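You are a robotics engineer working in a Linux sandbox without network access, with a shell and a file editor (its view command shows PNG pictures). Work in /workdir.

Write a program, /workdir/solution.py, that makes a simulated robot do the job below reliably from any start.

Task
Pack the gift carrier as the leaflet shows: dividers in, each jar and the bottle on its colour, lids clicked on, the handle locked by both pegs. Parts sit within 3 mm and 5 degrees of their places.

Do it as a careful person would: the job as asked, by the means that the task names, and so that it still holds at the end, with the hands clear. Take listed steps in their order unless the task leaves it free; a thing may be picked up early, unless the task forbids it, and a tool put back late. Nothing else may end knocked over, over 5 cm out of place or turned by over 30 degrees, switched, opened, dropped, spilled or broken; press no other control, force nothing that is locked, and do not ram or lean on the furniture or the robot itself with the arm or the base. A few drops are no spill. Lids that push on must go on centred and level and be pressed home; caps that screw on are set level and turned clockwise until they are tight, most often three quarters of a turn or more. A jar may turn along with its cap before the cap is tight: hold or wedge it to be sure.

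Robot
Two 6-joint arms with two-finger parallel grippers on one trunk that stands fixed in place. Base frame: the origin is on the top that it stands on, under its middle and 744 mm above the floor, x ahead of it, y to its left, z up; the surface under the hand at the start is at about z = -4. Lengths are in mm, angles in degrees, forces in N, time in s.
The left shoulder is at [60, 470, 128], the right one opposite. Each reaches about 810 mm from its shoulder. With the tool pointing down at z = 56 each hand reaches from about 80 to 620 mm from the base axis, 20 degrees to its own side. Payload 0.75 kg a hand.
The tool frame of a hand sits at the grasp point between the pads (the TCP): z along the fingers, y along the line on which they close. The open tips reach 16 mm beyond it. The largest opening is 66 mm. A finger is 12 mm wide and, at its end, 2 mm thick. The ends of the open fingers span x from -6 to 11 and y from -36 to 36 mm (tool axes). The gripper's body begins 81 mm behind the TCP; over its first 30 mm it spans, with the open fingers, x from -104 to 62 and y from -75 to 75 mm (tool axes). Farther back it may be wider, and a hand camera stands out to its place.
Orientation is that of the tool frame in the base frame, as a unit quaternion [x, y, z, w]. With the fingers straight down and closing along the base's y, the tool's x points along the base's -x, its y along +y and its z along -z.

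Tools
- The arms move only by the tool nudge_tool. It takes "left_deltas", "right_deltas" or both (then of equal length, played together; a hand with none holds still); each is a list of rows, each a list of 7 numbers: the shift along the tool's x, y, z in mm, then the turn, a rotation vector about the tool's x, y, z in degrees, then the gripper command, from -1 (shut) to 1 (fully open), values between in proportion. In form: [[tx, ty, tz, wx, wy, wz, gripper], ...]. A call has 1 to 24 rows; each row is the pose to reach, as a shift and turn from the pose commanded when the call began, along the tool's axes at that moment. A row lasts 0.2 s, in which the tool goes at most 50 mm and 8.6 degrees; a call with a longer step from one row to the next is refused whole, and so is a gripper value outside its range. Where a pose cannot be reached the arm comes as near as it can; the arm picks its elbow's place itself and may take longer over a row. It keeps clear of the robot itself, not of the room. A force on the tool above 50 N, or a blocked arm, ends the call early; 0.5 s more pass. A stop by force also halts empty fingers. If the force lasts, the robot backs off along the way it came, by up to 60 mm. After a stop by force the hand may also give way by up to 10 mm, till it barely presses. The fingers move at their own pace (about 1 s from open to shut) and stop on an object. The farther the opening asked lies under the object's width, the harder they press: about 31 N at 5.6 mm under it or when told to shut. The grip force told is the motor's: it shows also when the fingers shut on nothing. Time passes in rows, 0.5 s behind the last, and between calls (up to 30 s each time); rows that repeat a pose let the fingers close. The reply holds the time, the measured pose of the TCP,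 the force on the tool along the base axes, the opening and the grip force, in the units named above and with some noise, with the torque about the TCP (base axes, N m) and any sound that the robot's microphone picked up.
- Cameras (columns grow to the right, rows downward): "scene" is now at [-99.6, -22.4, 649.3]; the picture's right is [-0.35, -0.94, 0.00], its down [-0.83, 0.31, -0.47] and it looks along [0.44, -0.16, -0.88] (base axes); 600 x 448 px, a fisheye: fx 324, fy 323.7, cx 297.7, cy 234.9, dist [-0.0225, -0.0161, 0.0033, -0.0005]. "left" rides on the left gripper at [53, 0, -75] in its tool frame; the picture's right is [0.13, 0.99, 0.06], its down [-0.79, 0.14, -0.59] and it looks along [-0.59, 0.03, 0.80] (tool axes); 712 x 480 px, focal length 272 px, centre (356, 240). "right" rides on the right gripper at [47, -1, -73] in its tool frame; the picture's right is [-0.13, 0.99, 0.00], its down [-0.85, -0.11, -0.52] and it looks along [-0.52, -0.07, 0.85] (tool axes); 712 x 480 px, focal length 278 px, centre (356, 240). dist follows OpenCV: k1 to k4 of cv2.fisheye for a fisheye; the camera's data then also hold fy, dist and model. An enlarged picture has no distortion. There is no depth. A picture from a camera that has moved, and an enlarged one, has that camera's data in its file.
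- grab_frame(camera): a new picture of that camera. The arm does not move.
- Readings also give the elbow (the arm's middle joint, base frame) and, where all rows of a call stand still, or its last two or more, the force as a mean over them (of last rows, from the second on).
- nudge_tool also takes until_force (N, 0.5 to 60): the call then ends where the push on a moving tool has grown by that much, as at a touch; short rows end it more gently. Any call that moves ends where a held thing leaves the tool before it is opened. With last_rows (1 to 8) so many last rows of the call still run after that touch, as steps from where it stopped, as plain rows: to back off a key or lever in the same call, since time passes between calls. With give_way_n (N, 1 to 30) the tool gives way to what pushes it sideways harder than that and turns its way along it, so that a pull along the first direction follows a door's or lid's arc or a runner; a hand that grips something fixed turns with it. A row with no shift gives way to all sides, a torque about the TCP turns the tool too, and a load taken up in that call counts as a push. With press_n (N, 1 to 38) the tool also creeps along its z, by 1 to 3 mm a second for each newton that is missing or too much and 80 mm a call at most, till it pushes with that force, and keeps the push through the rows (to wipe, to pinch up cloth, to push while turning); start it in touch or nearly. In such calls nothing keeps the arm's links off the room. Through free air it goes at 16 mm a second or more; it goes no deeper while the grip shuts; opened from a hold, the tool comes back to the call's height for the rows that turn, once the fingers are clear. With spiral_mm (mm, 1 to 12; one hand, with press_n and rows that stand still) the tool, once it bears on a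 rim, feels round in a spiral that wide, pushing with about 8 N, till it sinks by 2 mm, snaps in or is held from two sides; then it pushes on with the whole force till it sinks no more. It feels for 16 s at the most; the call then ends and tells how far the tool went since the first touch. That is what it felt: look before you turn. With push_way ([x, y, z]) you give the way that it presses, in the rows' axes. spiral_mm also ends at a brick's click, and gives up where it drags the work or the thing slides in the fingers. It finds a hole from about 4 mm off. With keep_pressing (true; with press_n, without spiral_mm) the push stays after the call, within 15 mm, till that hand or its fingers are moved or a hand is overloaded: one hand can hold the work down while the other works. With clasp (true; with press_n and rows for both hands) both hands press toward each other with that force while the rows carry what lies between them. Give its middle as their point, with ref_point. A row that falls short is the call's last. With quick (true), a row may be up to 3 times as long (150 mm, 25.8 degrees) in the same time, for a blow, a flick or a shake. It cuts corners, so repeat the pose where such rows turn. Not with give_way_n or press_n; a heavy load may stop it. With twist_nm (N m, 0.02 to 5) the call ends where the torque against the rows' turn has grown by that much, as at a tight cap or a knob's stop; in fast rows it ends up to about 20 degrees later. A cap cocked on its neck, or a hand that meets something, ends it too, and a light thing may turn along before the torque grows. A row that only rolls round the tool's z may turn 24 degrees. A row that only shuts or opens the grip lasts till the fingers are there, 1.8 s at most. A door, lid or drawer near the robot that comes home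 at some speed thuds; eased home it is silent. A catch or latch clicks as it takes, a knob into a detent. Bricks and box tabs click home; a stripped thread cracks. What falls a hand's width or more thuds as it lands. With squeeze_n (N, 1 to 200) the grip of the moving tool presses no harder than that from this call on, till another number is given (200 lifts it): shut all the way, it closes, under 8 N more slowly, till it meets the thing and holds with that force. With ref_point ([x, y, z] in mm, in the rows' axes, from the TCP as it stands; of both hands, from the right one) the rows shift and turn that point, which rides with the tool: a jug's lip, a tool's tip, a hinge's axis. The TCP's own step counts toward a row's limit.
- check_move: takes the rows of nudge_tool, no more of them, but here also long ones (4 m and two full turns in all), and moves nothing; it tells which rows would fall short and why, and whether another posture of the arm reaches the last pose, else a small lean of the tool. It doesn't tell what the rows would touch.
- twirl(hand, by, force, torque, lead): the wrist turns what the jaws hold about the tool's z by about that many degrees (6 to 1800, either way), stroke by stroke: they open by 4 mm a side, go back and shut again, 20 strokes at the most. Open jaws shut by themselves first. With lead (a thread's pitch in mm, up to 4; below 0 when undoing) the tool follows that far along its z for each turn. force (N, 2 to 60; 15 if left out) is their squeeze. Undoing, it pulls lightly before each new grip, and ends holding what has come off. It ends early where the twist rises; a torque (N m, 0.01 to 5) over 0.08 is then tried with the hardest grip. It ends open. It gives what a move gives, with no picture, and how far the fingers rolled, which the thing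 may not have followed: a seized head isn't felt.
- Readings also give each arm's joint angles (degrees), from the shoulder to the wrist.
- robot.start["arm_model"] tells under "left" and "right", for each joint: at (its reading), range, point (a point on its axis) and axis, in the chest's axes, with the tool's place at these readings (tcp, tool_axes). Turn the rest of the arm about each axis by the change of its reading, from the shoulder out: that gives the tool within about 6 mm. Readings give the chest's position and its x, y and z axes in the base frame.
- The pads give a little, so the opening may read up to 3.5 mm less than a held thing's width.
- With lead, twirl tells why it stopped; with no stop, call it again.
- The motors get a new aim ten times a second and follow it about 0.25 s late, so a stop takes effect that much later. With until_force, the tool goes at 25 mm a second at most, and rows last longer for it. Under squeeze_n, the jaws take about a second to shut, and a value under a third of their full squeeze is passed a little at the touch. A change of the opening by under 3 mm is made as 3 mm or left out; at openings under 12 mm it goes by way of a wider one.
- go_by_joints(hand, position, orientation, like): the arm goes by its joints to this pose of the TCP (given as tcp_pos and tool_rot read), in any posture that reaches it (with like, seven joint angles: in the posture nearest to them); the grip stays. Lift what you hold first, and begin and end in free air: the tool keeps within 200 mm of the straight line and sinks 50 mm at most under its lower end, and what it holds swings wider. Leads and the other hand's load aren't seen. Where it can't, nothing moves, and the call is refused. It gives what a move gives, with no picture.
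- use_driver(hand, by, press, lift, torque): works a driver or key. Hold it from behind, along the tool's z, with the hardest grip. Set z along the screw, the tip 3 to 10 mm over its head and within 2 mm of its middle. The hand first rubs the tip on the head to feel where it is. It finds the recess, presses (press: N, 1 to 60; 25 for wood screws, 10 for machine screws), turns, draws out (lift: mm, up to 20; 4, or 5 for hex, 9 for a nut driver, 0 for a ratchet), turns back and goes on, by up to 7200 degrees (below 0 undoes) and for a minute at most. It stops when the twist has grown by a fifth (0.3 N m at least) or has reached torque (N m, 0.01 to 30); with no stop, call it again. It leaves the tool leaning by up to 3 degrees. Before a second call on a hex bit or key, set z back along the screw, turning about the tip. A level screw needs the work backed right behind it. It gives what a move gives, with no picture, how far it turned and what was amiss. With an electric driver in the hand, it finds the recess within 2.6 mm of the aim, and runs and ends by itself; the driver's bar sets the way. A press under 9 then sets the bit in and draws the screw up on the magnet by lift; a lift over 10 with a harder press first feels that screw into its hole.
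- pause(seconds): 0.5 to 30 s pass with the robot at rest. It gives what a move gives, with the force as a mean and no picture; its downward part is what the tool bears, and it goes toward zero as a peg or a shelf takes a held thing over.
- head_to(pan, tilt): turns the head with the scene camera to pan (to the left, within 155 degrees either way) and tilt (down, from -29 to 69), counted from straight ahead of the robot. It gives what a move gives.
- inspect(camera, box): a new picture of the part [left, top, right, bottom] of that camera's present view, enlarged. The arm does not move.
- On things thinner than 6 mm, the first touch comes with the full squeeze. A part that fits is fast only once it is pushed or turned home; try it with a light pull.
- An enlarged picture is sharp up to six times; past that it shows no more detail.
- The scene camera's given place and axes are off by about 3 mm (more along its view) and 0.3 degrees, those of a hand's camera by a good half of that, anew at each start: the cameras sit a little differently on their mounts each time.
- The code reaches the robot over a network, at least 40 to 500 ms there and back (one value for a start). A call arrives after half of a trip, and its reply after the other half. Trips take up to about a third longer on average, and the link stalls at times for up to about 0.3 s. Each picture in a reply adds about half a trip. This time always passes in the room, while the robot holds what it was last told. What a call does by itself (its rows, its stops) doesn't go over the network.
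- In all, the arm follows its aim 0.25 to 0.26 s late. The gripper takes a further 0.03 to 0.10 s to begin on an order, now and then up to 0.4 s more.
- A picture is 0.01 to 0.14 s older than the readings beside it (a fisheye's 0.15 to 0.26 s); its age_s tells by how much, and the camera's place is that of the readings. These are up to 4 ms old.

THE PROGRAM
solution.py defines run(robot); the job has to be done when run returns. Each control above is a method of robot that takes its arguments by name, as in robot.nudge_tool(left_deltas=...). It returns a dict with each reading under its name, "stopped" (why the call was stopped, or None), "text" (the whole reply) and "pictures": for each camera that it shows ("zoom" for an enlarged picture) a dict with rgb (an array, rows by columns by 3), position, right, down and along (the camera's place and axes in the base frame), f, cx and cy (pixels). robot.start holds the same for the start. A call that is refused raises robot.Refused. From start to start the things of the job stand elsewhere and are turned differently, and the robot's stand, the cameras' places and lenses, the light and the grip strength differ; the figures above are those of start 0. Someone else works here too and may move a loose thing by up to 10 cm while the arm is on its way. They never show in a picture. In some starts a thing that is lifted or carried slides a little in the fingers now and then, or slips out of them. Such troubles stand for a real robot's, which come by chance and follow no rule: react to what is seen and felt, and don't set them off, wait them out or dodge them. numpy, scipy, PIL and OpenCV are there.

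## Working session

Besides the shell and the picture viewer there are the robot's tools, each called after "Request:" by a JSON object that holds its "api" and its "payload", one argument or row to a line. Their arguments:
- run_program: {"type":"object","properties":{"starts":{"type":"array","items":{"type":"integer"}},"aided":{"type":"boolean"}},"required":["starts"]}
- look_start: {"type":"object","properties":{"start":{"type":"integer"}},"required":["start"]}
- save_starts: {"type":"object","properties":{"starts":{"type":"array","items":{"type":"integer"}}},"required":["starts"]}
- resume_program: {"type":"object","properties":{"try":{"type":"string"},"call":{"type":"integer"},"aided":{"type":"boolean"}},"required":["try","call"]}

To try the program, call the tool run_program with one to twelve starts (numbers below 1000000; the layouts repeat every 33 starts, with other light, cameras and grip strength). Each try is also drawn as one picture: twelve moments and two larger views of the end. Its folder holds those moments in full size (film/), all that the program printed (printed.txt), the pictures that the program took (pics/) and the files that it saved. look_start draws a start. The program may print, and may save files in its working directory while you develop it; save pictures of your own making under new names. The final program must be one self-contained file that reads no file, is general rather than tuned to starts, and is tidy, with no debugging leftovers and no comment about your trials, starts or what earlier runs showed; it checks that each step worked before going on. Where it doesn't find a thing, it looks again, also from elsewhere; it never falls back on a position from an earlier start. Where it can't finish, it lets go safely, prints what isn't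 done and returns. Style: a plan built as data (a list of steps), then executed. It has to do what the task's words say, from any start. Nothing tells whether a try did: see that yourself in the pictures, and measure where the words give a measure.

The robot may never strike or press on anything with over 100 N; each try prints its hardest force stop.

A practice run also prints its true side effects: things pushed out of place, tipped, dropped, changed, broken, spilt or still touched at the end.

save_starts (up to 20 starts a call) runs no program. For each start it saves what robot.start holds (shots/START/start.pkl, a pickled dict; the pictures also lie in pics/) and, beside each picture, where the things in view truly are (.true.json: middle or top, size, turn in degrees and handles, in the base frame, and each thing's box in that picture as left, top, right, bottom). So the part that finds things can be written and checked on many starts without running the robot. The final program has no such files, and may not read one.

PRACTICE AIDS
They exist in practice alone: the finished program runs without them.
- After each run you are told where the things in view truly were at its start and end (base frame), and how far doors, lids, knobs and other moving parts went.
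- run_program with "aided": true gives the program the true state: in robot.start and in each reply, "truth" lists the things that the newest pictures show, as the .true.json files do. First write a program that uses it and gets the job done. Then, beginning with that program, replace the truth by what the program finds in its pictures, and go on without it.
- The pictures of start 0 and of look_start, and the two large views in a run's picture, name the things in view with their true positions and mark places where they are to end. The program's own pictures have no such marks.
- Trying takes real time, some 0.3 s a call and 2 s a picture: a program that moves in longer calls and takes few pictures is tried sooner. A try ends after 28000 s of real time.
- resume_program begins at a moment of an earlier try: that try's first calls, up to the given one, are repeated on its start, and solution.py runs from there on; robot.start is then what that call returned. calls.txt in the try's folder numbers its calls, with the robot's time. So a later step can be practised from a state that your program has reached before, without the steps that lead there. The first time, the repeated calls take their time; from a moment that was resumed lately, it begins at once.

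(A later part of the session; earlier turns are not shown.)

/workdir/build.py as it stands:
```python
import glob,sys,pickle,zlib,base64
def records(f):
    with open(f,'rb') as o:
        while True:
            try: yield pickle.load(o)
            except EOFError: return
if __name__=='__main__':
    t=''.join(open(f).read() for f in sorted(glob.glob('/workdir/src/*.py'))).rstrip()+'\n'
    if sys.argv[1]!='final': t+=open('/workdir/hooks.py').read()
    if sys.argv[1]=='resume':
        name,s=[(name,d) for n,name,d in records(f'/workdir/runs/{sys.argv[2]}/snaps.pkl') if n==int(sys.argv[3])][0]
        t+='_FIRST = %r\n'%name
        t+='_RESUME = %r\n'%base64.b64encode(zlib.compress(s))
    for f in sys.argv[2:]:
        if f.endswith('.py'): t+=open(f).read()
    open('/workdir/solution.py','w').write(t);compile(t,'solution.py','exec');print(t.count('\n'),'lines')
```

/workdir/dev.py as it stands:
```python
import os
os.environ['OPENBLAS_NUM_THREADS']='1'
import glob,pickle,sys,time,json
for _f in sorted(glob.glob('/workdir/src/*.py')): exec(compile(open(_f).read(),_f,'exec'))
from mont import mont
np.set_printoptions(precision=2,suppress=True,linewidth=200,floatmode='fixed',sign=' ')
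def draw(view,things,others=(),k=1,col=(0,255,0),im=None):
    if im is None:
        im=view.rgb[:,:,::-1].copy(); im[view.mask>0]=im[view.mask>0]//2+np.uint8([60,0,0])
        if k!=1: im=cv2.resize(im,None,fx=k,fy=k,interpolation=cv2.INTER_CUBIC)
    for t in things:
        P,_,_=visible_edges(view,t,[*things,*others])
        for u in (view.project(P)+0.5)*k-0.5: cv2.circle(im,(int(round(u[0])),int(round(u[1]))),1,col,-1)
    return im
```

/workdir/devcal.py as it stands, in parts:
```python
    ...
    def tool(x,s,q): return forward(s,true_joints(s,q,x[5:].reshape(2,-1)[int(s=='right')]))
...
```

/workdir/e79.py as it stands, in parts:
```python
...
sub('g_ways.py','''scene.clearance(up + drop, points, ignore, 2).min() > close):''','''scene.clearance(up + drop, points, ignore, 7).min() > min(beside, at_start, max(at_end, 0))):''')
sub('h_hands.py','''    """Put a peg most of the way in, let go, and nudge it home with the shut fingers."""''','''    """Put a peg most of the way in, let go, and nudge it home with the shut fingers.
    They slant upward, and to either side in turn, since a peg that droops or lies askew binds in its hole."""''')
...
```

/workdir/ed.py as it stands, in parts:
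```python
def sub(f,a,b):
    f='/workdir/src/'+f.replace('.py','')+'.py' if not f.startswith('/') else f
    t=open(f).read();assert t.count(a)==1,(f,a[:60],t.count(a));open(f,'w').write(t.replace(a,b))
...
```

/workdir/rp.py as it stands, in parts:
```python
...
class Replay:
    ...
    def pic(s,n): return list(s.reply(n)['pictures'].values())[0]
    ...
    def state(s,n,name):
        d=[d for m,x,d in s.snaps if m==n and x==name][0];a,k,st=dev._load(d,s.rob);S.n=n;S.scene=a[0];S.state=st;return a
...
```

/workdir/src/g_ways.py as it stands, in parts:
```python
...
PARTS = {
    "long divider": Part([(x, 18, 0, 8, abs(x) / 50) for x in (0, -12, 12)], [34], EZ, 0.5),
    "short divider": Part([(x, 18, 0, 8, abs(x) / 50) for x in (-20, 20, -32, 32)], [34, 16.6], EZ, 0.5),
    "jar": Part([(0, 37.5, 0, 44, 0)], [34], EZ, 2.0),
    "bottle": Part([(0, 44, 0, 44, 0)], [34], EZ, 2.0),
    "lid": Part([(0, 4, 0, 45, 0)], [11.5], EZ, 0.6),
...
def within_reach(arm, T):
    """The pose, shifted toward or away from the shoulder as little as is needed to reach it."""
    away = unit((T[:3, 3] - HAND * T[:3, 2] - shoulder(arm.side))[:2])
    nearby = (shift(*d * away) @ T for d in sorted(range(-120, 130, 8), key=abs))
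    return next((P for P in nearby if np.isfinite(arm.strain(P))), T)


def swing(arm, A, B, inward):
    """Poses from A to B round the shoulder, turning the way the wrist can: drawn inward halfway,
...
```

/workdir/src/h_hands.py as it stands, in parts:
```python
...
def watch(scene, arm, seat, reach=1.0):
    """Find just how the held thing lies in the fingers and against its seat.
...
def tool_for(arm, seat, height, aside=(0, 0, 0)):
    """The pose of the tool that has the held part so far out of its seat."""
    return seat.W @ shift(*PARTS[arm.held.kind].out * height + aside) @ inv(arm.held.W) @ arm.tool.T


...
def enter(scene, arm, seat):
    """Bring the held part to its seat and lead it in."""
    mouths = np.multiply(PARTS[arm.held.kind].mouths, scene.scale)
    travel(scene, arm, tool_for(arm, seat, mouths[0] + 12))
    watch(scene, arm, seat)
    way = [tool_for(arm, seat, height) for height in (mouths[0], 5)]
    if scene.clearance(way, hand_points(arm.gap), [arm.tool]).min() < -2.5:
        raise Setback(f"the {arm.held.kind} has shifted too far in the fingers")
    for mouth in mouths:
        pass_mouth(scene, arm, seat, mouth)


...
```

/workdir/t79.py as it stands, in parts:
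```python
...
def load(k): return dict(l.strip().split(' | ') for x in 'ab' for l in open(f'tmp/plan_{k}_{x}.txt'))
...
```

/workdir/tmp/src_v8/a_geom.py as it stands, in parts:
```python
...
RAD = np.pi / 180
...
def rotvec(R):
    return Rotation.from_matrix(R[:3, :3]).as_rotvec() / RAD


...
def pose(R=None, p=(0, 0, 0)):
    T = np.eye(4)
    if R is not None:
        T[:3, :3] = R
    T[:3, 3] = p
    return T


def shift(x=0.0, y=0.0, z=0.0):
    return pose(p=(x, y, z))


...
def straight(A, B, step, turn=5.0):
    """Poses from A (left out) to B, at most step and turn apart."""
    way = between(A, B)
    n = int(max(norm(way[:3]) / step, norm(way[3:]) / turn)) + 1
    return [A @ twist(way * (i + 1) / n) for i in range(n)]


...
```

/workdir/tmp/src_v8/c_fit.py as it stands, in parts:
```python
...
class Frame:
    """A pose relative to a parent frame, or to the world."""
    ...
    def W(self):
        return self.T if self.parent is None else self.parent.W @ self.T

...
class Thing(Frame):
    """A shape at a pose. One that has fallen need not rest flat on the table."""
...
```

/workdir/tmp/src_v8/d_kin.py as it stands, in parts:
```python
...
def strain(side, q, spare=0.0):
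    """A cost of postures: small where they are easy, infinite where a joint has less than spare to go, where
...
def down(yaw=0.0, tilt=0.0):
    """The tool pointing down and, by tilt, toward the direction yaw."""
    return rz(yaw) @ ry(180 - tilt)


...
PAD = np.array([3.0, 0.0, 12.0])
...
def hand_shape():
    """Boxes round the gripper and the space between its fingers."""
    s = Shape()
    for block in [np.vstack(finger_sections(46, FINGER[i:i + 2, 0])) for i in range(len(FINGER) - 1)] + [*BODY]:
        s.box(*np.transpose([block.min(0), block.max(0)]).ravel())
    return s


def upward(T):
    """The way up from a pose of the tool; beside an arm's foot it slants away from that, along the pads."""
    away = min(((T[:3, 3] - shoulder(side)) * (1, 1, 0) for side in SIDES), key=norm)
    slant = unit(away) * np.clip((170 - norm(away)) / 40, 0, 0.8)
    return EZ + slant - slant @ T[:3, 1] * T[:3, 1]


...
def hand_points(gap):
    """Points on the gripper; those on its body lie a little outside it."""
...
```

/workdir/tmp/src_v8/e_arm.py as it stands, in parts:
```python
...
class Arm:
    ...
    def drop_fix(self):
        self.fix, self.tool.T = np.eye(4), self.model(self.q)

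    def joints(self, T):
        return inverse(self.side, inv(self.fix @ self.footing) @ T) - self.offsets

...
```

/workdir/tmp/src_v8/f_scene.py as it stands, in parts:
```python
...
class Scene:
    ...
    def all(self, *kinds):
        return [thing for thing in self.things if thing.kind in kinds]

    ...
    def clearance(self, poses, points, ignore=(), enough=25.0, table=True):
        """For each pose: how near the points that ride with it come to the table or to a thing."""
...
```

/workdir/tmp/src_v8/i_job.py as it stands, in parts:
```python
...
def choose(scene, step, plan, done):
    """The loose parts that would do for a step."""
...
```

View /workdir/tmp/v.png

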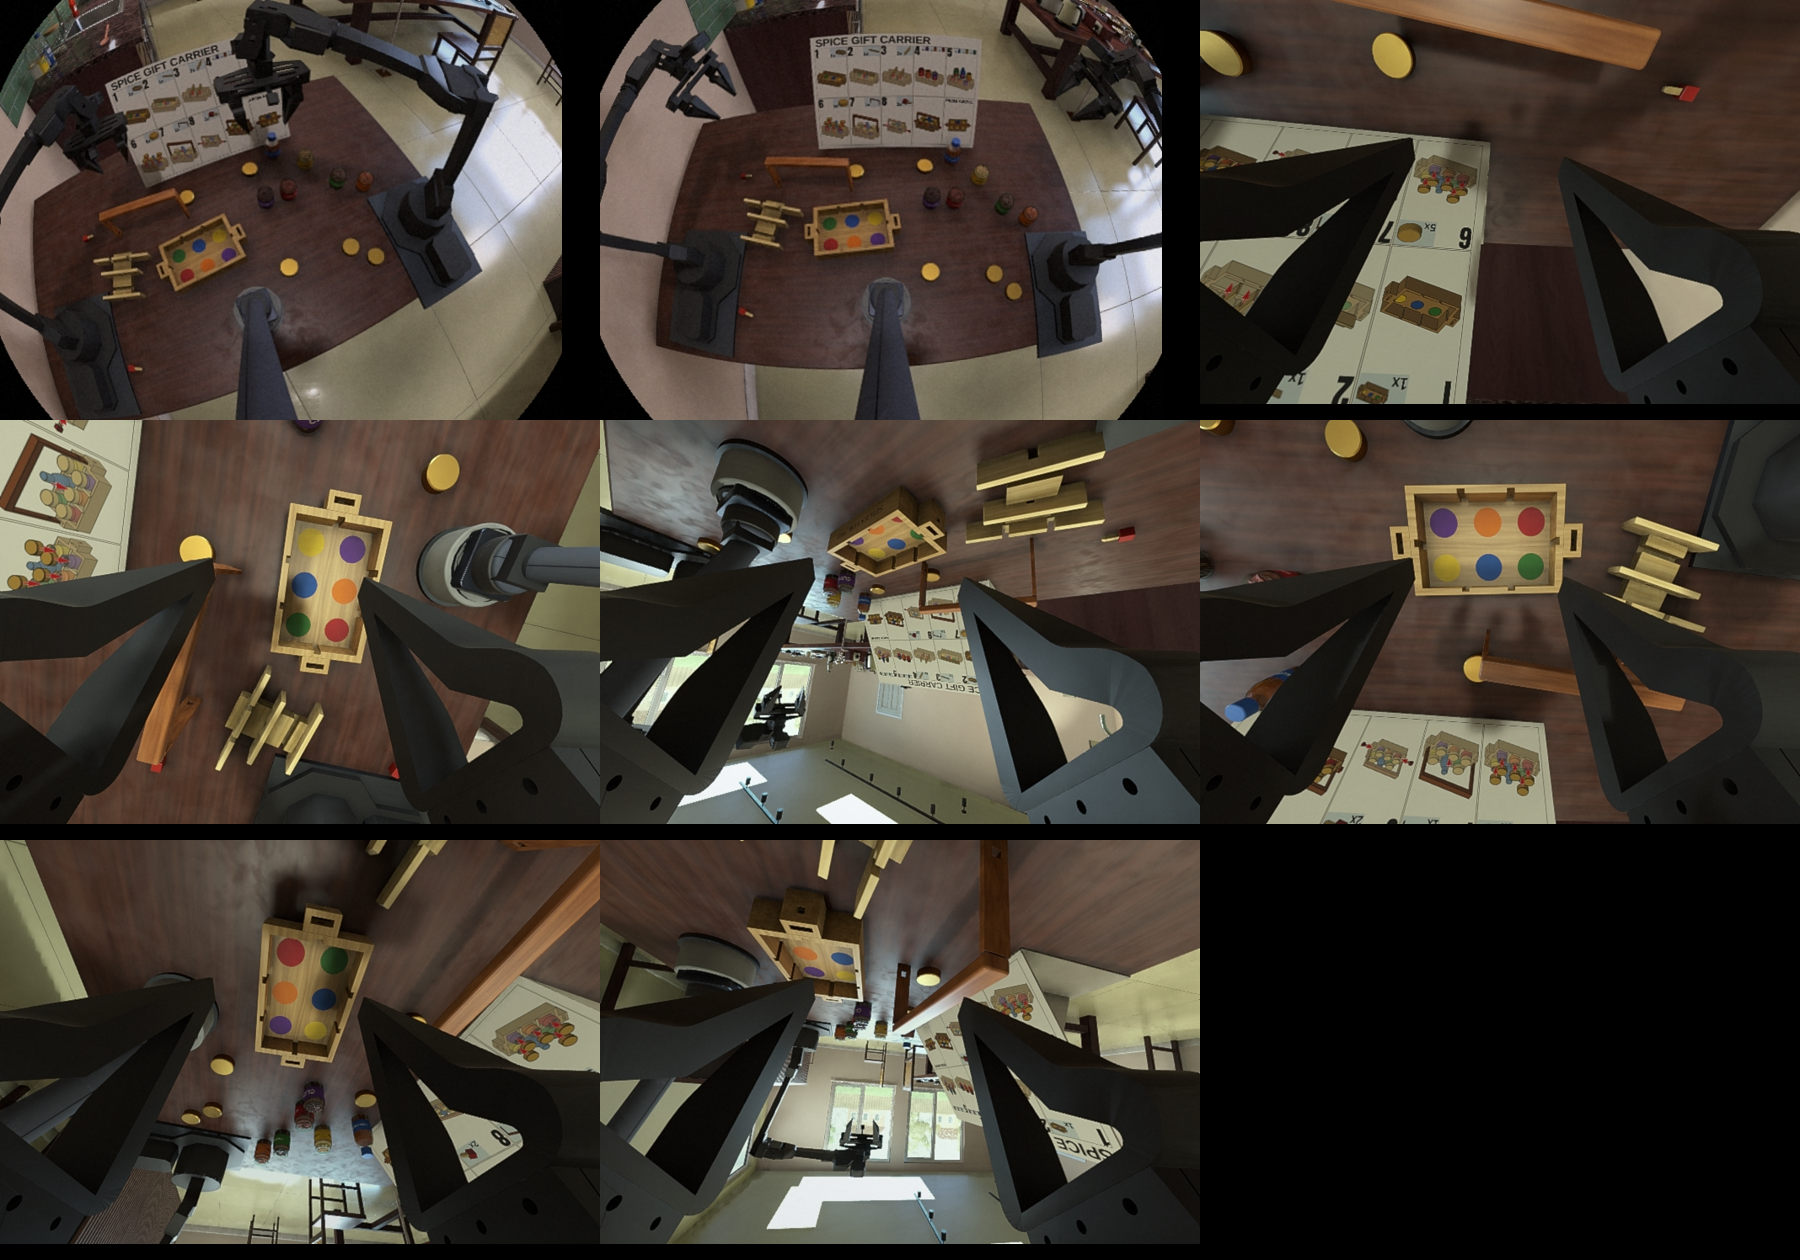

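```bash
cd /workdir && cat > t86.py <<'E'
from rp import *
for run,n in (('053_start157',618),('048_start91',622),('053_start190',653),('053_start157',649)):
    r=Replay(run);scene,arm,seat=r.state(n,'pin_in')
    for a in scene.arms: a.hand=Thing('hand',hand_shape(),np.eye(4),a.tool)
    mouths = np.multiply(PARTS[arm.held.kind].mouths, scene.scale)
    B=tool_for(arm, seat, mouths[0] + 12);arm.drop_fix()
    A, points, ignore = arm.tool.T, arm.points(), [arm.tool]
    hang = -min((points @ T[2, :3]).min() for T in (A, B))
    print(run,A[:3,3].round(),B[:3,3].round())
    for height in np.arange(scene.level + hang + 35, 190, 15):
        s='%4.0f '%height
        for inward in (0,20,35,50,70,110,150):
            C, D = (within_reach(arm, shift(*upward(T) * (height - T[2, 3])) @ T) if T[2, 3] < height else T for T in (A, B))
            up, across, drop = straight(A, C, 14), swing(arm, C, D, inward), straight(D, B, 14)
            across[1:-1] = [within_reach(arm, T) for T in across[1:-1]]
            s+=' %d:%s%5.1f'%(inward,'' if np.isfinite(arm.strain(np.array(across[1:]))).all() else 'X',scene.clearance(across, points, ignore).min())
        q=arm.joints(np.array(drop))
        print(s,'| drop %.1f lean %.1f'%(scene.clearance(up+drop,points,ignore).min(),(np.sin(q[:,0]*RAD)*q[:,1]).max()))
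r=Replay('053_start157');scene=r.state(618,'pin_in')[0]
n=[n for n in r.files if r.files[n].endswith('005_scene.png')][0];p=r.pic(n)
for uv in ((160,392),(161,440)):
    d=cv2.fisheye.undistortPoints(np.array([[uv]],float),np.array([[p['f'],0,p['cx']],[0,p['fy'],p['cy']],[0,0,1]]),np.array(p['dist']))[0,0]
    w=d[0]*np.array(p['right'])+d[1]*np.array(p['down'])+p['along'];o=np.array(p['position']);print('floor edge',o+w*(-748-o[2])/w[2])
E
./py t86.py
```

```text
053_start157 [ 291.00  156.00   45.00] [ 153.00  231.00   33.00]
  48  0: -5.2 20: -5.3 35: -5.3 50: -5.2 70: -4.1 110: -3.6 150: -3.6 | drop 12.0 lean 11.5
  63  0: -1.6 20: -0.1 35:  1.3 50:  4.8 70:  5.2 110:  5.2 150:  5.2 | drop 12.0 lean 13.4
  78  0:  0.2 20:  2.4 35:  4.3 50: 10.8 70: 11.6 110: 11.6 150: 11.6 | drop 10.1 lean 14.1
  93  0:  2.5 20:  2.8 35:  3.9 50:  3.9 70:  3.9 110:  3.9 150:  3.9 | drop 7.0 lean 14.6
 108  0: -2.7 20: -2.7 35: -2.7 50: -2.7 70: -2.7 110: -2.7 150: -2.7 | drop 0.0 lean 14.8
 123  0: -3.5 20: -3.5 35: -3.5 50: -3.5 70: -3.5 110: -3.5 150: -3.5 | drop -0.6 lean 16.0
 138  0:  3.3 20:  3.3 35:  3.3 50:  3.3 70:  3.3 110:  3.3 150:  3.2 | drop -5.1 lean 15.8
 153  0: 14.5 20: 14.5 35: 14.5 50: 14.5 70: 14.5 110: 14.5 150: 14.5 | drop -5.5 lean 15.4
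 168  0: 25.0 20: 25.0 35: 25.0 50: 25.0 70: 25.0 110: 25.0 150: 25.0 | drop -3.2 lean 16.2
 183  0: 25.0 20: 25.0 35: 25.0 50: 25.0 70: 25.0 110: 25.0 150: 25.0 | drop -3.8 lean 15.7
048_start91 [ 292.00  155.00   45.00] [ 156.00  229.00   34.00]
  49  0: -5.3 20: -5.2 35: -3.2 50: -4.3 70: -5.3 110: -5.3 150: -3.4 | drop 12.0 lean 12.8
  64  0:  0.3 20: -0.1 35:  1.1 50:  1.2 70:  1.2 110:  1.1 150:  1.1 | drop 12.0 lean 14.7
  79  0:  2.6 20:  2.7 35:  4.2 50:  4.2 70:  4.2 110:  4.2 150:  4.2 | drop 7.7 lean 14.4
  94  0: -2.3 20: -2.3 35: -2.3 50: -2.3 70: -2.3 110: -2.3 150: -2.3 | drop 1.2 lean 14.8
 109  0: -2.0 20: -2.0 35: -2.0 50: -2.0 70: -2.0 110: -2.0 150: -2.0 | drop -1.7 lean 15.0
 124  0: -3.3 20: -3.3 35: -3.3 50: -3.3 70: -3.3 110: -3.3 150: -3.3 | drop -2.3 lean 16.2
 139  0:  2.0 20:  2.0 35:  2.0 50:  2.0 70:  2.0 110:  2.0 150:  2.0 | drop -2.7 lean 16.0
 154  0: 13.9 20: 13.9 35: 13.9 50: 13.9 70: 13.9 110: 13.9 150: 13.9 | drop -2.7 lean 15.7
 169  0: 25.0 20: 25.0 35: 25.0 50: 25.0 70: 25.0 110: 25.0 150: 25.0 | drop -2.8 lean 16.4
 184  0: 25.0 20: 25.0 35: 25.0 50: 25.0 70: 25.0 110: 25.0 150: 25.0 | drop -3.6 lean 16.1
053_start190 [321.00 -11.00  47.00] [ 156.00  229.00   33.00]
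  48  0:-16.3 20:-16.1 35:-14.8 50:-12.4 70:-12.8 110:-10.5 150: -7.9 | drop 12.0 lean 12.6
  63  0:-14.0 20:-13.9 35:-11.6 50: -8.9 70:-10.1 110: -5.9 150: -5.9 | drop 12.0 lean 14.5
  78  0: -6.5 20: -6.5 35: -6.5 50: -6.5 70: -6.5 110: -5.6 150: -3.2 | drop 10.1 lean 15.3
  93  0: -4.6 20: -4.6 35: -4.7 50: -4.7 70: -4.7 110: -4.8 150: -4.8 | drop 7.1 lean 15.8
 108  0: -5.3 20: -5.8 35: -5.1 50: -3.0 70: -2.6 110: -2.5 150: -2.5 | drop 0.3 lean 16.0
 123  0: -3.7 20: -3.7 35: -3.7 50: -3.7 70: -3.7 110: -3.7 150: -3.7 | drop -2.4 lean 16.0
 138  0: -0.4 20: -0.8 35: -1.0 50: -0.9 70:  0.1 110: -0.3 150:  1.5 | drop -3.1 lean 15.9
 153  0: 14.0 20: 14.0 35: 14.0 50: 14.0 70: 14.0 110: 14.0 150: 14.0 | drop -2.7 lean 15.5
 168  0: 25.0 20: 25.0 35: 25.0 50: 25.0 70: 25.0 110: 25.0 150: 25.0 | drop -3.3 lean 16.3
 183  0: 25.0 20: 25.0 35: 25.0 50: 25.0 70: 25.0 110: 25.0 150: 25.0 | drop -4.0 lean 16.0
053_start157 [ 291.00  214.00   44.00] [ 153.00  232.00   32.00]
  47  0:  0.4 20:  1.6 35:  2.8 50:  4.9 70:  9.4 110: 12.0 150: 12.0 | drop 12.0 lean 11.5
  62  0:  6.7 20: 13.6 35: 15.3 50: 17.2 70: 18.5 110: 18.5 150: 18.5 | drop 12.0 lean 13.3
  77  0:  3.8 20: 11.6 35: 11.6 50: 11.6 70: 11.6 110: 11.6 150: 11.6 | drop 10.1 lean 14.1
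  92  0:  3.9 20:  3.9 35:  3.9 50:  3.9 70:  3.9 110:  3.9 150:  3.9 | drop 7.0 lean 14.6
 107  0: -2.8 20: -2.8 35: -2.8 50: -2.8 70: -2.8 110: -2.8 150: -2.8 | drop 0.0 lean 14.8
 122  0: -3.5 20: -3.5 35: -3.5 50: -3.5 70: -3.5 110: -3.5 150: -3.5 | drop -0.6 lean 16.0
 137  0:  3.2 20:  3.2 35:  3.2 50:  3.2 70:  3.2 110:  3.2 150:  3.2 | drop -5.0 lean 15.8
 152  0: 14.5 20: 14.5 35: 14.5 50: 14.5 70: 14.5 110: 14.5 150: 14.5 | drop -5.4 lean 15.5
 167  0: 25.0 20: 25.0 35: 25.0 50: 25.0 70: 25.0 110: 25.0 150: 25.0 | drop -3.2 lean 16.2
 182  0: 25.0 20: 25.0 35: 25.0 50: 25.0 70: 25.0 110: 25.0 150: 25.0 | drop -3.8 lean 15.8
floor edge [-269.88  673.64 -748.00]
floor edge [-521.05  669.30 -748.00]
```

```bash
cd /workdir && cat > t87.py <<'E'
from rp import *
import json
for f in ('673_left','704_left','712_left','718_left','747_left','753_left'):
    j=json.load(open(f'runs/052_start124/pics/{f}.json'));print(f,j['position'],'cam pitch %.1f'%np.degrees(np.arcsin(np.array(j['along'])@np.array([.14,-.99,0]))))
r=Replay('053_start157');scene,step,plan,done=r.state(641,'perform')
for a in scene.arms: a.hand=Thing('hand',hand_shape(),np.eye(4),a.tool)
seat=Frame(step.seat,scene.carrier);t=choose(scene,step,plan,done)[0];ign=[t,*(a.tool for a in scene.arms)];k=scene.scale
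P=hand_points(14.1)
for tilt in range(14,-16,-2):
    height = 3*k + 4*np.cos(12*RAD) + 5.5*abs(np.sin(12*RAD))
    H=pose(down(0,tilt),(-11*k,0,height))@shift(*-PAD)
    way=[seat.W@shift(-h)@H for h in (20.6*k,5)]
    print(tilt,scene.clearance(way,P[P[:,2]>-60],ign),scene.clearance(way,P[P[:,2]<-60],ign))
E
./py t87.py
```

```text
673_left [141.5, 296.0, 93.7] cam pitch 49.5
704_left [143.4, 280.6, 90.0] cam pitch 53.2
712_left [145.5, 252.7, 93.7] cam pitch 43.0
718_left [147.5, 246.1, 100.5] cam pitch 37.9
747_left [143.4, 279.2, 85.6] cam pitch 57.3
753_left [145.0, 265.3, 86.5] cam pitch 56.6
14 [ 20.59   6.25] [ 14.64  12.52]
12 [ 19.86   5.87] [ 12.20   9.78]
10 [ 18.92   4.55] [ 10.59   6.96]
8 [ 16.56   2.19] [ 9.25  4.12]
6 [14.23 -0.15] [ 7.77  1.30]
4 [11.92 -0.70] [ 6.17 -1.30]
2 [ 9.64 -1.00] [ 4.07 -1.38]
0 [ 7.39 -1.00] [ 2.48  0.10]
-2 [ 5.17 -0.55] [-1.84 -1.86]
-4 [ 2.99 -1.23] [-5.75 -5.73]
-6 [ 0.86 -2.45] [-5.49 -5.52]
-8 [-0.70 -1.90] [-5.99 -5.97]
-10 [-0.70 -0.73] [-5.55 -5.57]
-12 [-0.25 -0.15] [-4.51 -4.49]
-14 [-0.26 -0.72] [-3.87 -3.90]
```

```bash
cd /workdir && cat > t88.py <<'E'
from rp import *
for run in sys.argv[1:]:
    r=Replay(run);s=run
    ns=[(m,x) for m,x,d in r.snaps]
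    for i,(m,x) in enumerate(ns):
        if x=='pin_in' and ns[i+1][1]=='watch':
            scene,arm,seat=r.state(ns[i+1][0],'watch')[:3]
            for a in scene.arms: a.hand=Thing('hand',hand_shape(),np.eye(4),a.tool)
            try: watch(scene,arm,seat)
            except Exception as e: s+=' | '+type(e).__name__;continue
            way=[tool_for(arm,seat,h) for h in (20.6*scene.scale,5)]
            s+=' | %.1f (%.0f)'%(scene.clearance(way,hand_points(arm.gap),[arm.tool]).min(),rotvec(arm.pads.T)[1])
    print(s,flush=True)
E
ls runs | grep -E "^(048|050|051|053)_" | OMP_NUM_THREADS=1 timeout 560 xargs -P2 -n18 ./py t88.py
```

```text
048_start53 | 7.3 (0) | 8.5 (0)
050_start108 | 8.8 (-1) | 5.9 (-2)
048_start54 | 7.1 (0) | 5.6 (-1)
050_start93 | 7.5 (-3) | 8.3 (-0)
048_start55 | 4.4 (0) | 7.6 (-1)
050_start99 | 8.3 (-1) | 8.4 (-0)
048_start57 | 8.3 (2) | 11.3 (-2)
051_start109 | 6.1 (1) | 9.1 (-0)
048_start59 | 7.0 (-2) | 8.8 (0)
051_start110 | 8.5 (-2) | 4.6 (1)
051_start111 | 8.4 (-1) | 7.8 (-0)
048_start60 | 8.5 (2) | 8.7 (-1)
051_start112 | 8.2 (-1) | 0.4 (4)
048_start61 | 8.0 (-0) | 6.8 (-1)
048_start62 | 6.6 (0) | 7.6 (0)
051_start113 | 6.9 (2) | 8.3 (-0)
051_start114 | 8.7 (-3) | 8.4 (-0)
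048_start89 | 8.3 (0) | 6.7 (1)
051_start115 | 9.3 (2) | 7.6 (0)
048_start91 | 8.1 (-4) | -4.5 (-19) | 5.9 (0)
051_start116 | 10.8 (1) | 4.5 (2)
050_start100 | 9.0 (1) | 8.3 (-0)
051_start117 | 8.5 (-0) | 8.5 (-1)
050_start101 | 8.3 (-0) | 6.3 (-0)
051_start118 | 6.9 (2) | 8.0 (-0)
050_start102 | 7.9 (-3) | 7.3 (0)
053_start122 | 8.5 (1) | 5.0 (-1)
050_start103 | 7.6 (-0) | 7.1 (7)
053_start124 | 7.0 (1) | -4.5 (-23) | 6.0 (-0)
050_start104 | 4.6 (-0) | 8.1 (1)
050_start105 | 7.6 (2) | 8.9 (-1)
053_start157 | 7.0 (1) | -5.1 (-19) | 5.3 (-2)
050_start106 | 7.8 (1) | 9.3 (-1)
053_start190 | 7.9 (-2) | 7.8 (-2)
050_start107 | 8.0 (0) | 7.0 (0)
053_start223 | 6.6 (1) | 5.7 (-0)
```

```bash
cd /workdir && cat > e80.py <<'E'
from ed import *
sub('h_hands.py','''[arm.tool]).min() < -2.5:''','''[arm.tool]).min() < (0 if arm.held.kind == "peg" else -2.5):''')
E
python3 e80.py && python3 build.py dev && awk 'length>120' src/*.py
```

```text
2556 lines
```

Request:
{"api": "run_program", "payload": {
  "starts": [157,223,124,58,122,93],
  "aided": true
}}

```text
start 157: the program ran to its end; ended at 995 s after 663 calls; force stops 0; side effects: none; picture: runs/054_start157/film.png
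truly, at the start (base frame, mm): gift carrier middle [173.0, 80.0, 13.0], turned -82.0 degrees; long divider middle [233.0, 296.0, 12.0], turned 79.0 degrees; short divider middle [196.0, 303.0, 12.0], turned 79.0 degrees; short divider middle [135.0, 311.0, 9.0], turned 80.0 degrees; star anise jar middle [255.0, -173.0, 22.0], turned -63.0 degrees; cinnamon jar middle [205.0, -370.0, 22.0], turned -77.0 degrees; clove jar middle [255.0, -112.0, 22.0], turned -104.0 degrees; cardamom jar middle [240.0, -306.0, 22.0], turned -112.0 degrees; coriander jar middle [327.0, -251.0, 22.0], turned -75.0 degrees; fish sauce bottle middle [395.0, -182.0, 37.0], turned -121.0 degrees; carrying handle middle [306.0, 194.0, 52.0], turned -94.0 degrees; locking peg middle [-42.0, 332.0, 0.0], turned 75.0 degrees; locking peg middle [344.0, 409.0, 0.0], turned 89.0 degrees; jar lid middle [72.0, -101.0, 0.0], turned -44.0 degrees; jar lid middle [62.0, -257.0, 0.0], turned -127.0 degrees; jar lid middle [16.0, -303.0, 0.0], turned 0.0 degrees
truly, at the end (base frame, mm): gift carrier middle [173.0, 79.0, 13.0], turned -82.0 degrees; long divider middle [173.0, 79.0, 18.0], turned -82.0 degrees; short divider middle [176.0, 50.0, 18.0], turned -172.0 degrees; short divider middle [169.0, 106.0, 18.0], turned 8.0 degrees; star anise jar middle [137.0, 132.0, 31.0], turned -48.0 degrees; cinnamon jar middle [145.0, 75.0, 31.0], turned 178.0 degrees; clove jar middle [152.0, 18.0, 31.0], turned -112.0 degrees; cardamom jar middle [193.0, 139.0, 31.0], turned -59.0 degrees; coriander jar middle [208.0, 25.0, 31.0], turned -68.0 degrees; fish sauce bottle middle [200.0, 83.0, 46.0], turned -114.0 degrees; carrying handle middle [172.0, 79.0, 60.0], turned -82.0 degrees; locking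 peg middle [158.0, 190.0, 18.0], turned 95.0 degrees; locking peg middle [188.0, -32.0, 19.0], turned -82.0 degrees; jar lid middle [137.0, 132.0, 58.0], turned -23.0 degrees; jar lid middle [152.0, 18.0, 58.0], turned -166.0 degrees; jar lid middle [208.0, 25.0, 58.0], turned -114.0 degrees
The carrier is packed and its handle is locked.
calls 663 cpu 102

start 223: the program ran to its end; ended at 1212 s after 872 calls; force stops 0; side effects: none; picture: runs/054_start223/film.png
truly, at the start (base frame, mm): gift carrier middle [173.0, 80.0, 13.0], turned -82.0 degrees; long divider middle [233.0, 296.0, 12.0], turned 79.0 degrees; short divider middle [196.0, 303.0, 12.0], turned 79.0 degrees; short divider middle [135.0, 311.0, 9.0], turned 80.0 degrees; star anise jar middle [255.0, -173.0, 22.0], turned -63.0 degrees; cinnamon jar middle [205.0, -370.0, 22.0], turned -77.0 degrees; clove jar middle [255.0, -112.0, 22.0], turned -104.0 degrees; cardamom jar middle [240.0, -306.0, 22.0], turned -112.0 degrees; coriander jar middle [327.0, -251.0, 22.0], turned -75.0 degrees; fish sauce bottle middle [395.0, -182.0, 37.0], turned -121.0 degrees; carrying handle middle [306.0, 194.0, 52.0], turned -94.0 degrees; locking peg middle [-42.0, 332.0, 0.0], turned 75.0 degrees; locking peg middle [344.0, 409.0, 0.0], turned 89.0 degrees; jar lid middle [72.0, -101.0, 0.0], turned -44.0 degrees; jar lid middle [62.0, -257.0, 0.0], turned -127.0 degrees; jar lid middle [16.0, -303.0, 0.0], turned 0.0 degrees
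truly, at the end (base frame, mm): gift carrier middle [174.0, 76.0, 13.0], turned -82.0 degrees; long divider middle [173.0, 76.0, 18.0], turned -82.0 degrees; short divider middle [169.0, 104.0, 18.0], turned 8.0 degrees; short divider middle [178.0, 48.0, 18.0], turned 8.0 degrees; star anise jar middle [138.0, 128.0, 31.0], turned -48.0 degrees; cinnamon jar middle [145.0, 72.0, 31.0], turned 178.0 degrees; clove jar middle [153.0, 17.0, 31.0], turned -116.0 degrees; cardamom jar middle [194.0, 136.0, 31.0], turned -76.0 degrees; coriander jar middle [209.0, 23.0, 31.0], turned -67.0 degrees; fish sauce bottle middle [202.0, 80.0, 46.0], turned -114.0 degrees; carrying handle middle [173.0, 76.0, 60.0], turned -82.0 degrees; locking peg middle [159.0, 187.0, 19.0], turned 98.0 degrees; locking peg middle [189.0, -35.0, 19.0], turned -82.0 degrees; jar lid middle [153.0, 17.0, 58.0], turned -68.0 degrees; jar lid middle [209.0, 23.0, 58.0], turned -165.0 degrees; jar lid middle [194.0, 136.0, 58.0], turned -172.0 degrees
jar 5: the right arm was stopped: stopped in row 6 (right hand): the held thing left the tool; the commanded pose is now the measured one
peg 2: peg 2 is 7.5 mm and 7.0 degrees off its place
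peg 2: the peg has shifted too far in the fingers
The carrier is packed and its handle is locked.
calls 872 cpu 119

start 124: the program ran to its end; ended at 866 s after 625 calls; force stops 0; side effects: none; picture: runs/054_start124/film.png
truly, at the start (base frame, mm): gift carrier middle [173.0, 80.0, 13.0], turned -82.0 degrees; long divider middle [233.0, 296.0, 12.0], turned 79.0 degrees; short divider middle [196.0, 303.0, 12.0], turned 79.0 degrees; short divider middle [135.0, 311.0, 9.0], turned 80.0 degrees; star anise jar middle [255.0, -173.0, 22.0], turned -63.0 degrees; cinnamon jar middle [205.0, -370.0, 22.0], turned -77.0 degrees; clove jar middle [255.0, -112.0, 22.0], turned -104.0 degrees; cardamom jar middle [240.0, -306.0, 22.0], turned -112.0 degrees; coriander jar middle [327.0, -251.0, 22.0], turned -75.0 degrees; fish sauce bottle middle [395.0, -182.0, 37.0], turned -121.0 degrees; carrying handle middle [306.0, 194.0, 52.0], turned -94.0 degrees; locking peg middle [-42.0, 332.0, 0.0], turned 75.0 degrees; locking peg middle [344.0, 409.0, 0.0], turned 89.0 degrees; jar lid middle [72.0, -101.0, 0.0], turned -44.0 degrees; jar lid middle [62.0, -257.0, 0.0], turned -127.0 degrees; jar lid middle [16.0, -303.0, 0.0], turned 0.0 degrees
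truly, at the end (base frame, mm): gift carrier middle [173.0, 80.0, 13.0], turned -82.0 degrees; long divider middle [173.0, 80.0, 18.0], turned 97.0 degrees; short divider middle [177.0, 51.0, 18.0], turned -172.0 degrees; short divider middle [169.0, 107.0, 18.0], turned 8.0 degrees; star anise jar middle [137.0, 133.0, 31.0], turned -48.0 degrees; cinnamon jar middle [145.0, 76.0, 31.0], turned 177.0 degrees; clove jar middle [153.0, 19.0, 31.0], turned -119.0 degrees; cardamom jar middle [193.0, 139.0, 31.0], turned -60.0 degrees; coriander jar middle [208.0, 27.0, 31.0], turned -60.0 degrees; fish sauce bottle middle [201.0, 84.0, 46.0], turned -113.0 degrees; carrying handle middle [173.0, 79.0, 60.0], turned -83.0 degrees; locking peg middle [158.0, 190.0, 19.0], turned 98.0 degrees; locking peg middle [187.0, -31.0, 19.0], turned -82.0 degrees; jar lid middle [153.0, 19.0, 58.0], turned -82.0 degrees; jar lid middle [208.0, 27.0, 58.0], turned -165.0 degrees; jar lid middle [193.0, 139.0, 58.0], turned -158.0 degrees
The carrier is packed and its handle is locked.
calls 625 cpu 101

start 58: the program ran to its end; ended at 928 s after 672 calls; force stops 0; side effects: none; picture: runs/054_start58/film.png
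truly, at the start (base frame, mm): gift carrier middle [173.0, 80.0, 13.0], turned -82.0 degrees; long divider middle [233.0, 296.0, 12.0], turned 79.0 degrees; short divider middle [196.0, 303.0, 12.0], turned 79.0 degrees; short divider middle [135.0, 311.0, 9.0], turned 80.0 degrees; star anise jar middle [255.0, -173.0, 22.0], turned -63.0 degrees; cinnamon jar middle [205.0, -370.0, 22.0], turned -77.0 degrees; clove jar middle [255.0, -112.0, 22.0], turned -104.0 degrees; cardamom jar middle [240.0, -306.0, 22.0], turned -112.0 degrees; coriander jar middle [327.0, -251.0, 22.0], turned -75.0 degrees; fish sauce bottle middle [395.0, -182.0, 37.0], turned -121.0 degrees; carrying handle middle [306.0, 194.0, 52.0], turned -94.0 degrees; locking peg middle [-42.0, 332.0, 0.0], turned 75.0 degrees; locking peg middle [344.0, 409.0, 0.0], turned 89.0 degrees; jar lid middle [72.0, -101.0, 0.0], turned -44.0 degrees; jar lid middle [62.0, -257.0, 0.0], turned -127.0 degrees; jar lid middle [16.0, -303.0, 0.0], turned 0.0 degrees
truly, at the end (base frame, mm): gift carrier middle [174.0, 75.0, 13.0], turned -82.0 degrees; long divider middle [174.0, 75.0, 18.0], turned 97.0 degrees; short divider middle [178.0, 47.0, 18.0], turned -173.0 degrees; short divider middle [171.0, 103.0, 18.0], turned 8.0 degrees; star anise jar middle [139.0, 128.0, 31.0], turned -63.0 degrees; cinnamon jar middle [146.0, 71.0, 31.0], turned 178.0 degrees; clove jar middle [154.0, 15.0, 31.0], turned -112.0 degrees; cardamom jar middle [194.0, 135.0, 31.0], turned -60.0 degrees; coriander jar middle [210.0, 22.0, 31.0], turned -60.0 degrees; fish sauce bottle middle [202.0, 79.0, 46.0], turned -114.0 degrees; carrying handle middle [174.0, 75.0, 60.0], turned -82.0 degrees; locking peg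 middle [160.0, 186.0, 19.0], turned 98.0 degrees; locking peg middle [188.0, -35.0, 19.0], turned -82.0 degrees; jar lid middle [154.0, 15.0, 58.0], turned -83.0 degrees; jar lid middle [210.0, 22.0, 58.0], turned -164.0 degrees; jar lid middle [194.0, 135.0, 58.0], turned -157.0 degrees
The carrier is packed and its handle is locked.
calls 672 cpu 101

start 122: the program ran to its end; ended at 1012 s after 664 calls; force stops 0; side effects: none; picture: runs/054_start122/film.png
truly, at the start (base frame, mm): gift carrier middle [283.0, 40.0, 13.0], turned -93.0 degrees; long divider middle [349.0, 275.0, 12.0], turned -65.0 degrees; short divider middle [313.0, 258.0, 12.0], turned 116.0 degrees; short divider middle [278.0, 241.0, 12.0], turned 116.0 degrees; star anise jar middle [493.0, -294.0, 22.0], turned -120.0 degrees; cinnamon jar middle [374.0, -216.0, 22.0], turned -100.0 degrees; cardamom jar middle [431.0, -291.0, 22.0], turned -138.0 degrees; clove jar middle [426.0, -161.0, 22.0], turned -142.0 degrees; coriander jar middle [250.0, -283.0, 22.0], turned -127.0 degrees; fish sauce bottle middle [330.0, -155.0, 38.0], turned -100.0 degrees; carrying handle middle [447.0, 208.0, 53.0], turned -88.0 degrees; locking peg middle [119.0, -355.0, -1.0], turned -68.0 degrees; locking peg middle [279.0, 388.0, -1.0], turned 72.0 degrees; jar lid middle [213.0, -134.0, -1.0], turned -79.0 degrees; jar lid middle [162.0, -163.0, -1.0], turned -76.0 degrees; jar lid middle [117.0, 321.0, -1.0], turned 102.0 degrees
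truly, at the end (base frame, mm): gift carrier middle [283.0, 40.0, 13.0], turned -93.0 degrees; long divider middle [283.0, 40.0, 18.0], turned -93.0 degrees; short divider middle [281.0, 11.0, 18.0], turned 177.0 degrees; short divider middle [285.0, 69.0, 18.0], turned 177.0 degrees; star anise jar middle [256.0, 102.0, 32.0], turned -71.0 degrees; cinnamon jar middle [252.0, 40.0, 32.0], turned -94.0 degrees; cardamom jar middle [250.0, -18.0, 32.0], turned -118.0 degrees; clove jar middle [315.0, 98.0, 32.0], turned 178.0 degrees; coriander jar middle [308.0, -21.0, 32.0], turned -129.0 degrees; fish sauce bottle middle [312.0, 39.0, 47.0], turned -103.0 degrees; carrying handle middle [283.0, 40.0, 61.0], turned -93.0 degrees; locking peg middle [290.0, 156.0, 18.0], turned 87.0 degrees; locking peg middle [276.0, -76.0, 18.0], turned -93.0 degrees; jar lid middle [250.0, -18.0, 59.0], turned -82.0 degrees; jar lid middle [252.0, 40.0, 59.0], turned -109.0 degrees; jar lid middle [315.0, 98.0, 59.0], turned 99.0 degrees
jar 3: the fingers did not shut on the jar
The carrier is packed and its handle is locked.
calls 664 cpu 95

start 93: the program ran to its end; ended at 848 s after 628 calls; force stops 0; side effects: none; picture: runs/054_start93/film.png
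truly, at the start (base frame, mm): gift carrier middle [236.0, -5.0, 20.0], turned -117.0 degrees; long divider middle [292.0, 219.0, 19.0], turned 60.0 degrees; short divider middle [259.0, 237.0, 19.0], turned 61.0 degrees; short divider middle [226.0, 256.0, 19.0], turned 60.0 degrees; star anise jar middle [380.0, -361.0, 28.0], turned 83.0 degrees; cinnamon jar middle [243.0, -404.0, 28.0], turned -132.0 degrees; clove jar middle [294.0, -319.0, 28.0], turned -91.0 degrees; cardamom jar middle [308.0, -259.0, 28.0], turned -99.0 degrees; coriander jar middle [403.0, -245.0, 28.0], turned -84.0 degrees; fish sauce bottle middle [229.0, -181.0, 43.0], turned -100.0 degrees; carrying handle middle [384.0, 133.0, 59.0], turned -95.0 degrees; locking peg middle [107.0, -228.0, 7.0], turned -32.0 degrees; locking peg middle [63.0, -180.0, 7.0], turned 147.0 degrees; jar lid middle [61.0, -337.0, 6.0], turned -142.0 degrees; jar lid middle [154.0, 282.0, 6.0], turned -138.0 degrees; jar lid middle [346.0, -145.0, 6.0], turned -40.0 degrees
truly, at the end (base frame, mm): gift carrier middle [236.0, -5.0, 20.0], turned -117.0 degrees; long divider middle [237.0, -5.0, 25.0], turned 63.0 degrees; short divider middle [249.0, 20.0, 25.0], turned 153.0 degrees; short divider middle [223.0, -30.0, 25.0], turned 153.0 degrees; star anise jar middle [237.0, 57.0, 38.0], turned 167.0 degrees; cinnamon jar middle [211.0, 7.0, 38.0], turned -136.0 degrees; clove jar middle [185.0, -43.0, 38.0], turned -28.0 degrees; cardamom jar middle [286.0, 34.0, 38.0], turned -13.0 degrees; coriander jar middle [236.0, -68.0, 38.0], turned -6.0 degrees; fish sauce bottle middle [261.0, -17.0, 53.0], turned -52.0 degrees; carrying handle middle [236.0, -5.0, 66.0], turned -117.0 degrees; locking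 peg middle [186.0, -105.0, 25.0], turned -117.0 degrees; locking peg middle [287.0, 95.0, 25.0], turned 63.0 degrees; jar lid middle [286.0, 34.0, 64.0], turned -65.0 degrees; jar lid middle [237.0, 57.0, 64.0], turned -148.0 degrees; jar lid middle [185.0, -43.0, 64.0], turned 9.0 degrees
jar 5: the jar is not where it was seen
The carrier is packed and its handle is locked.
calls 628 cpu 96
```

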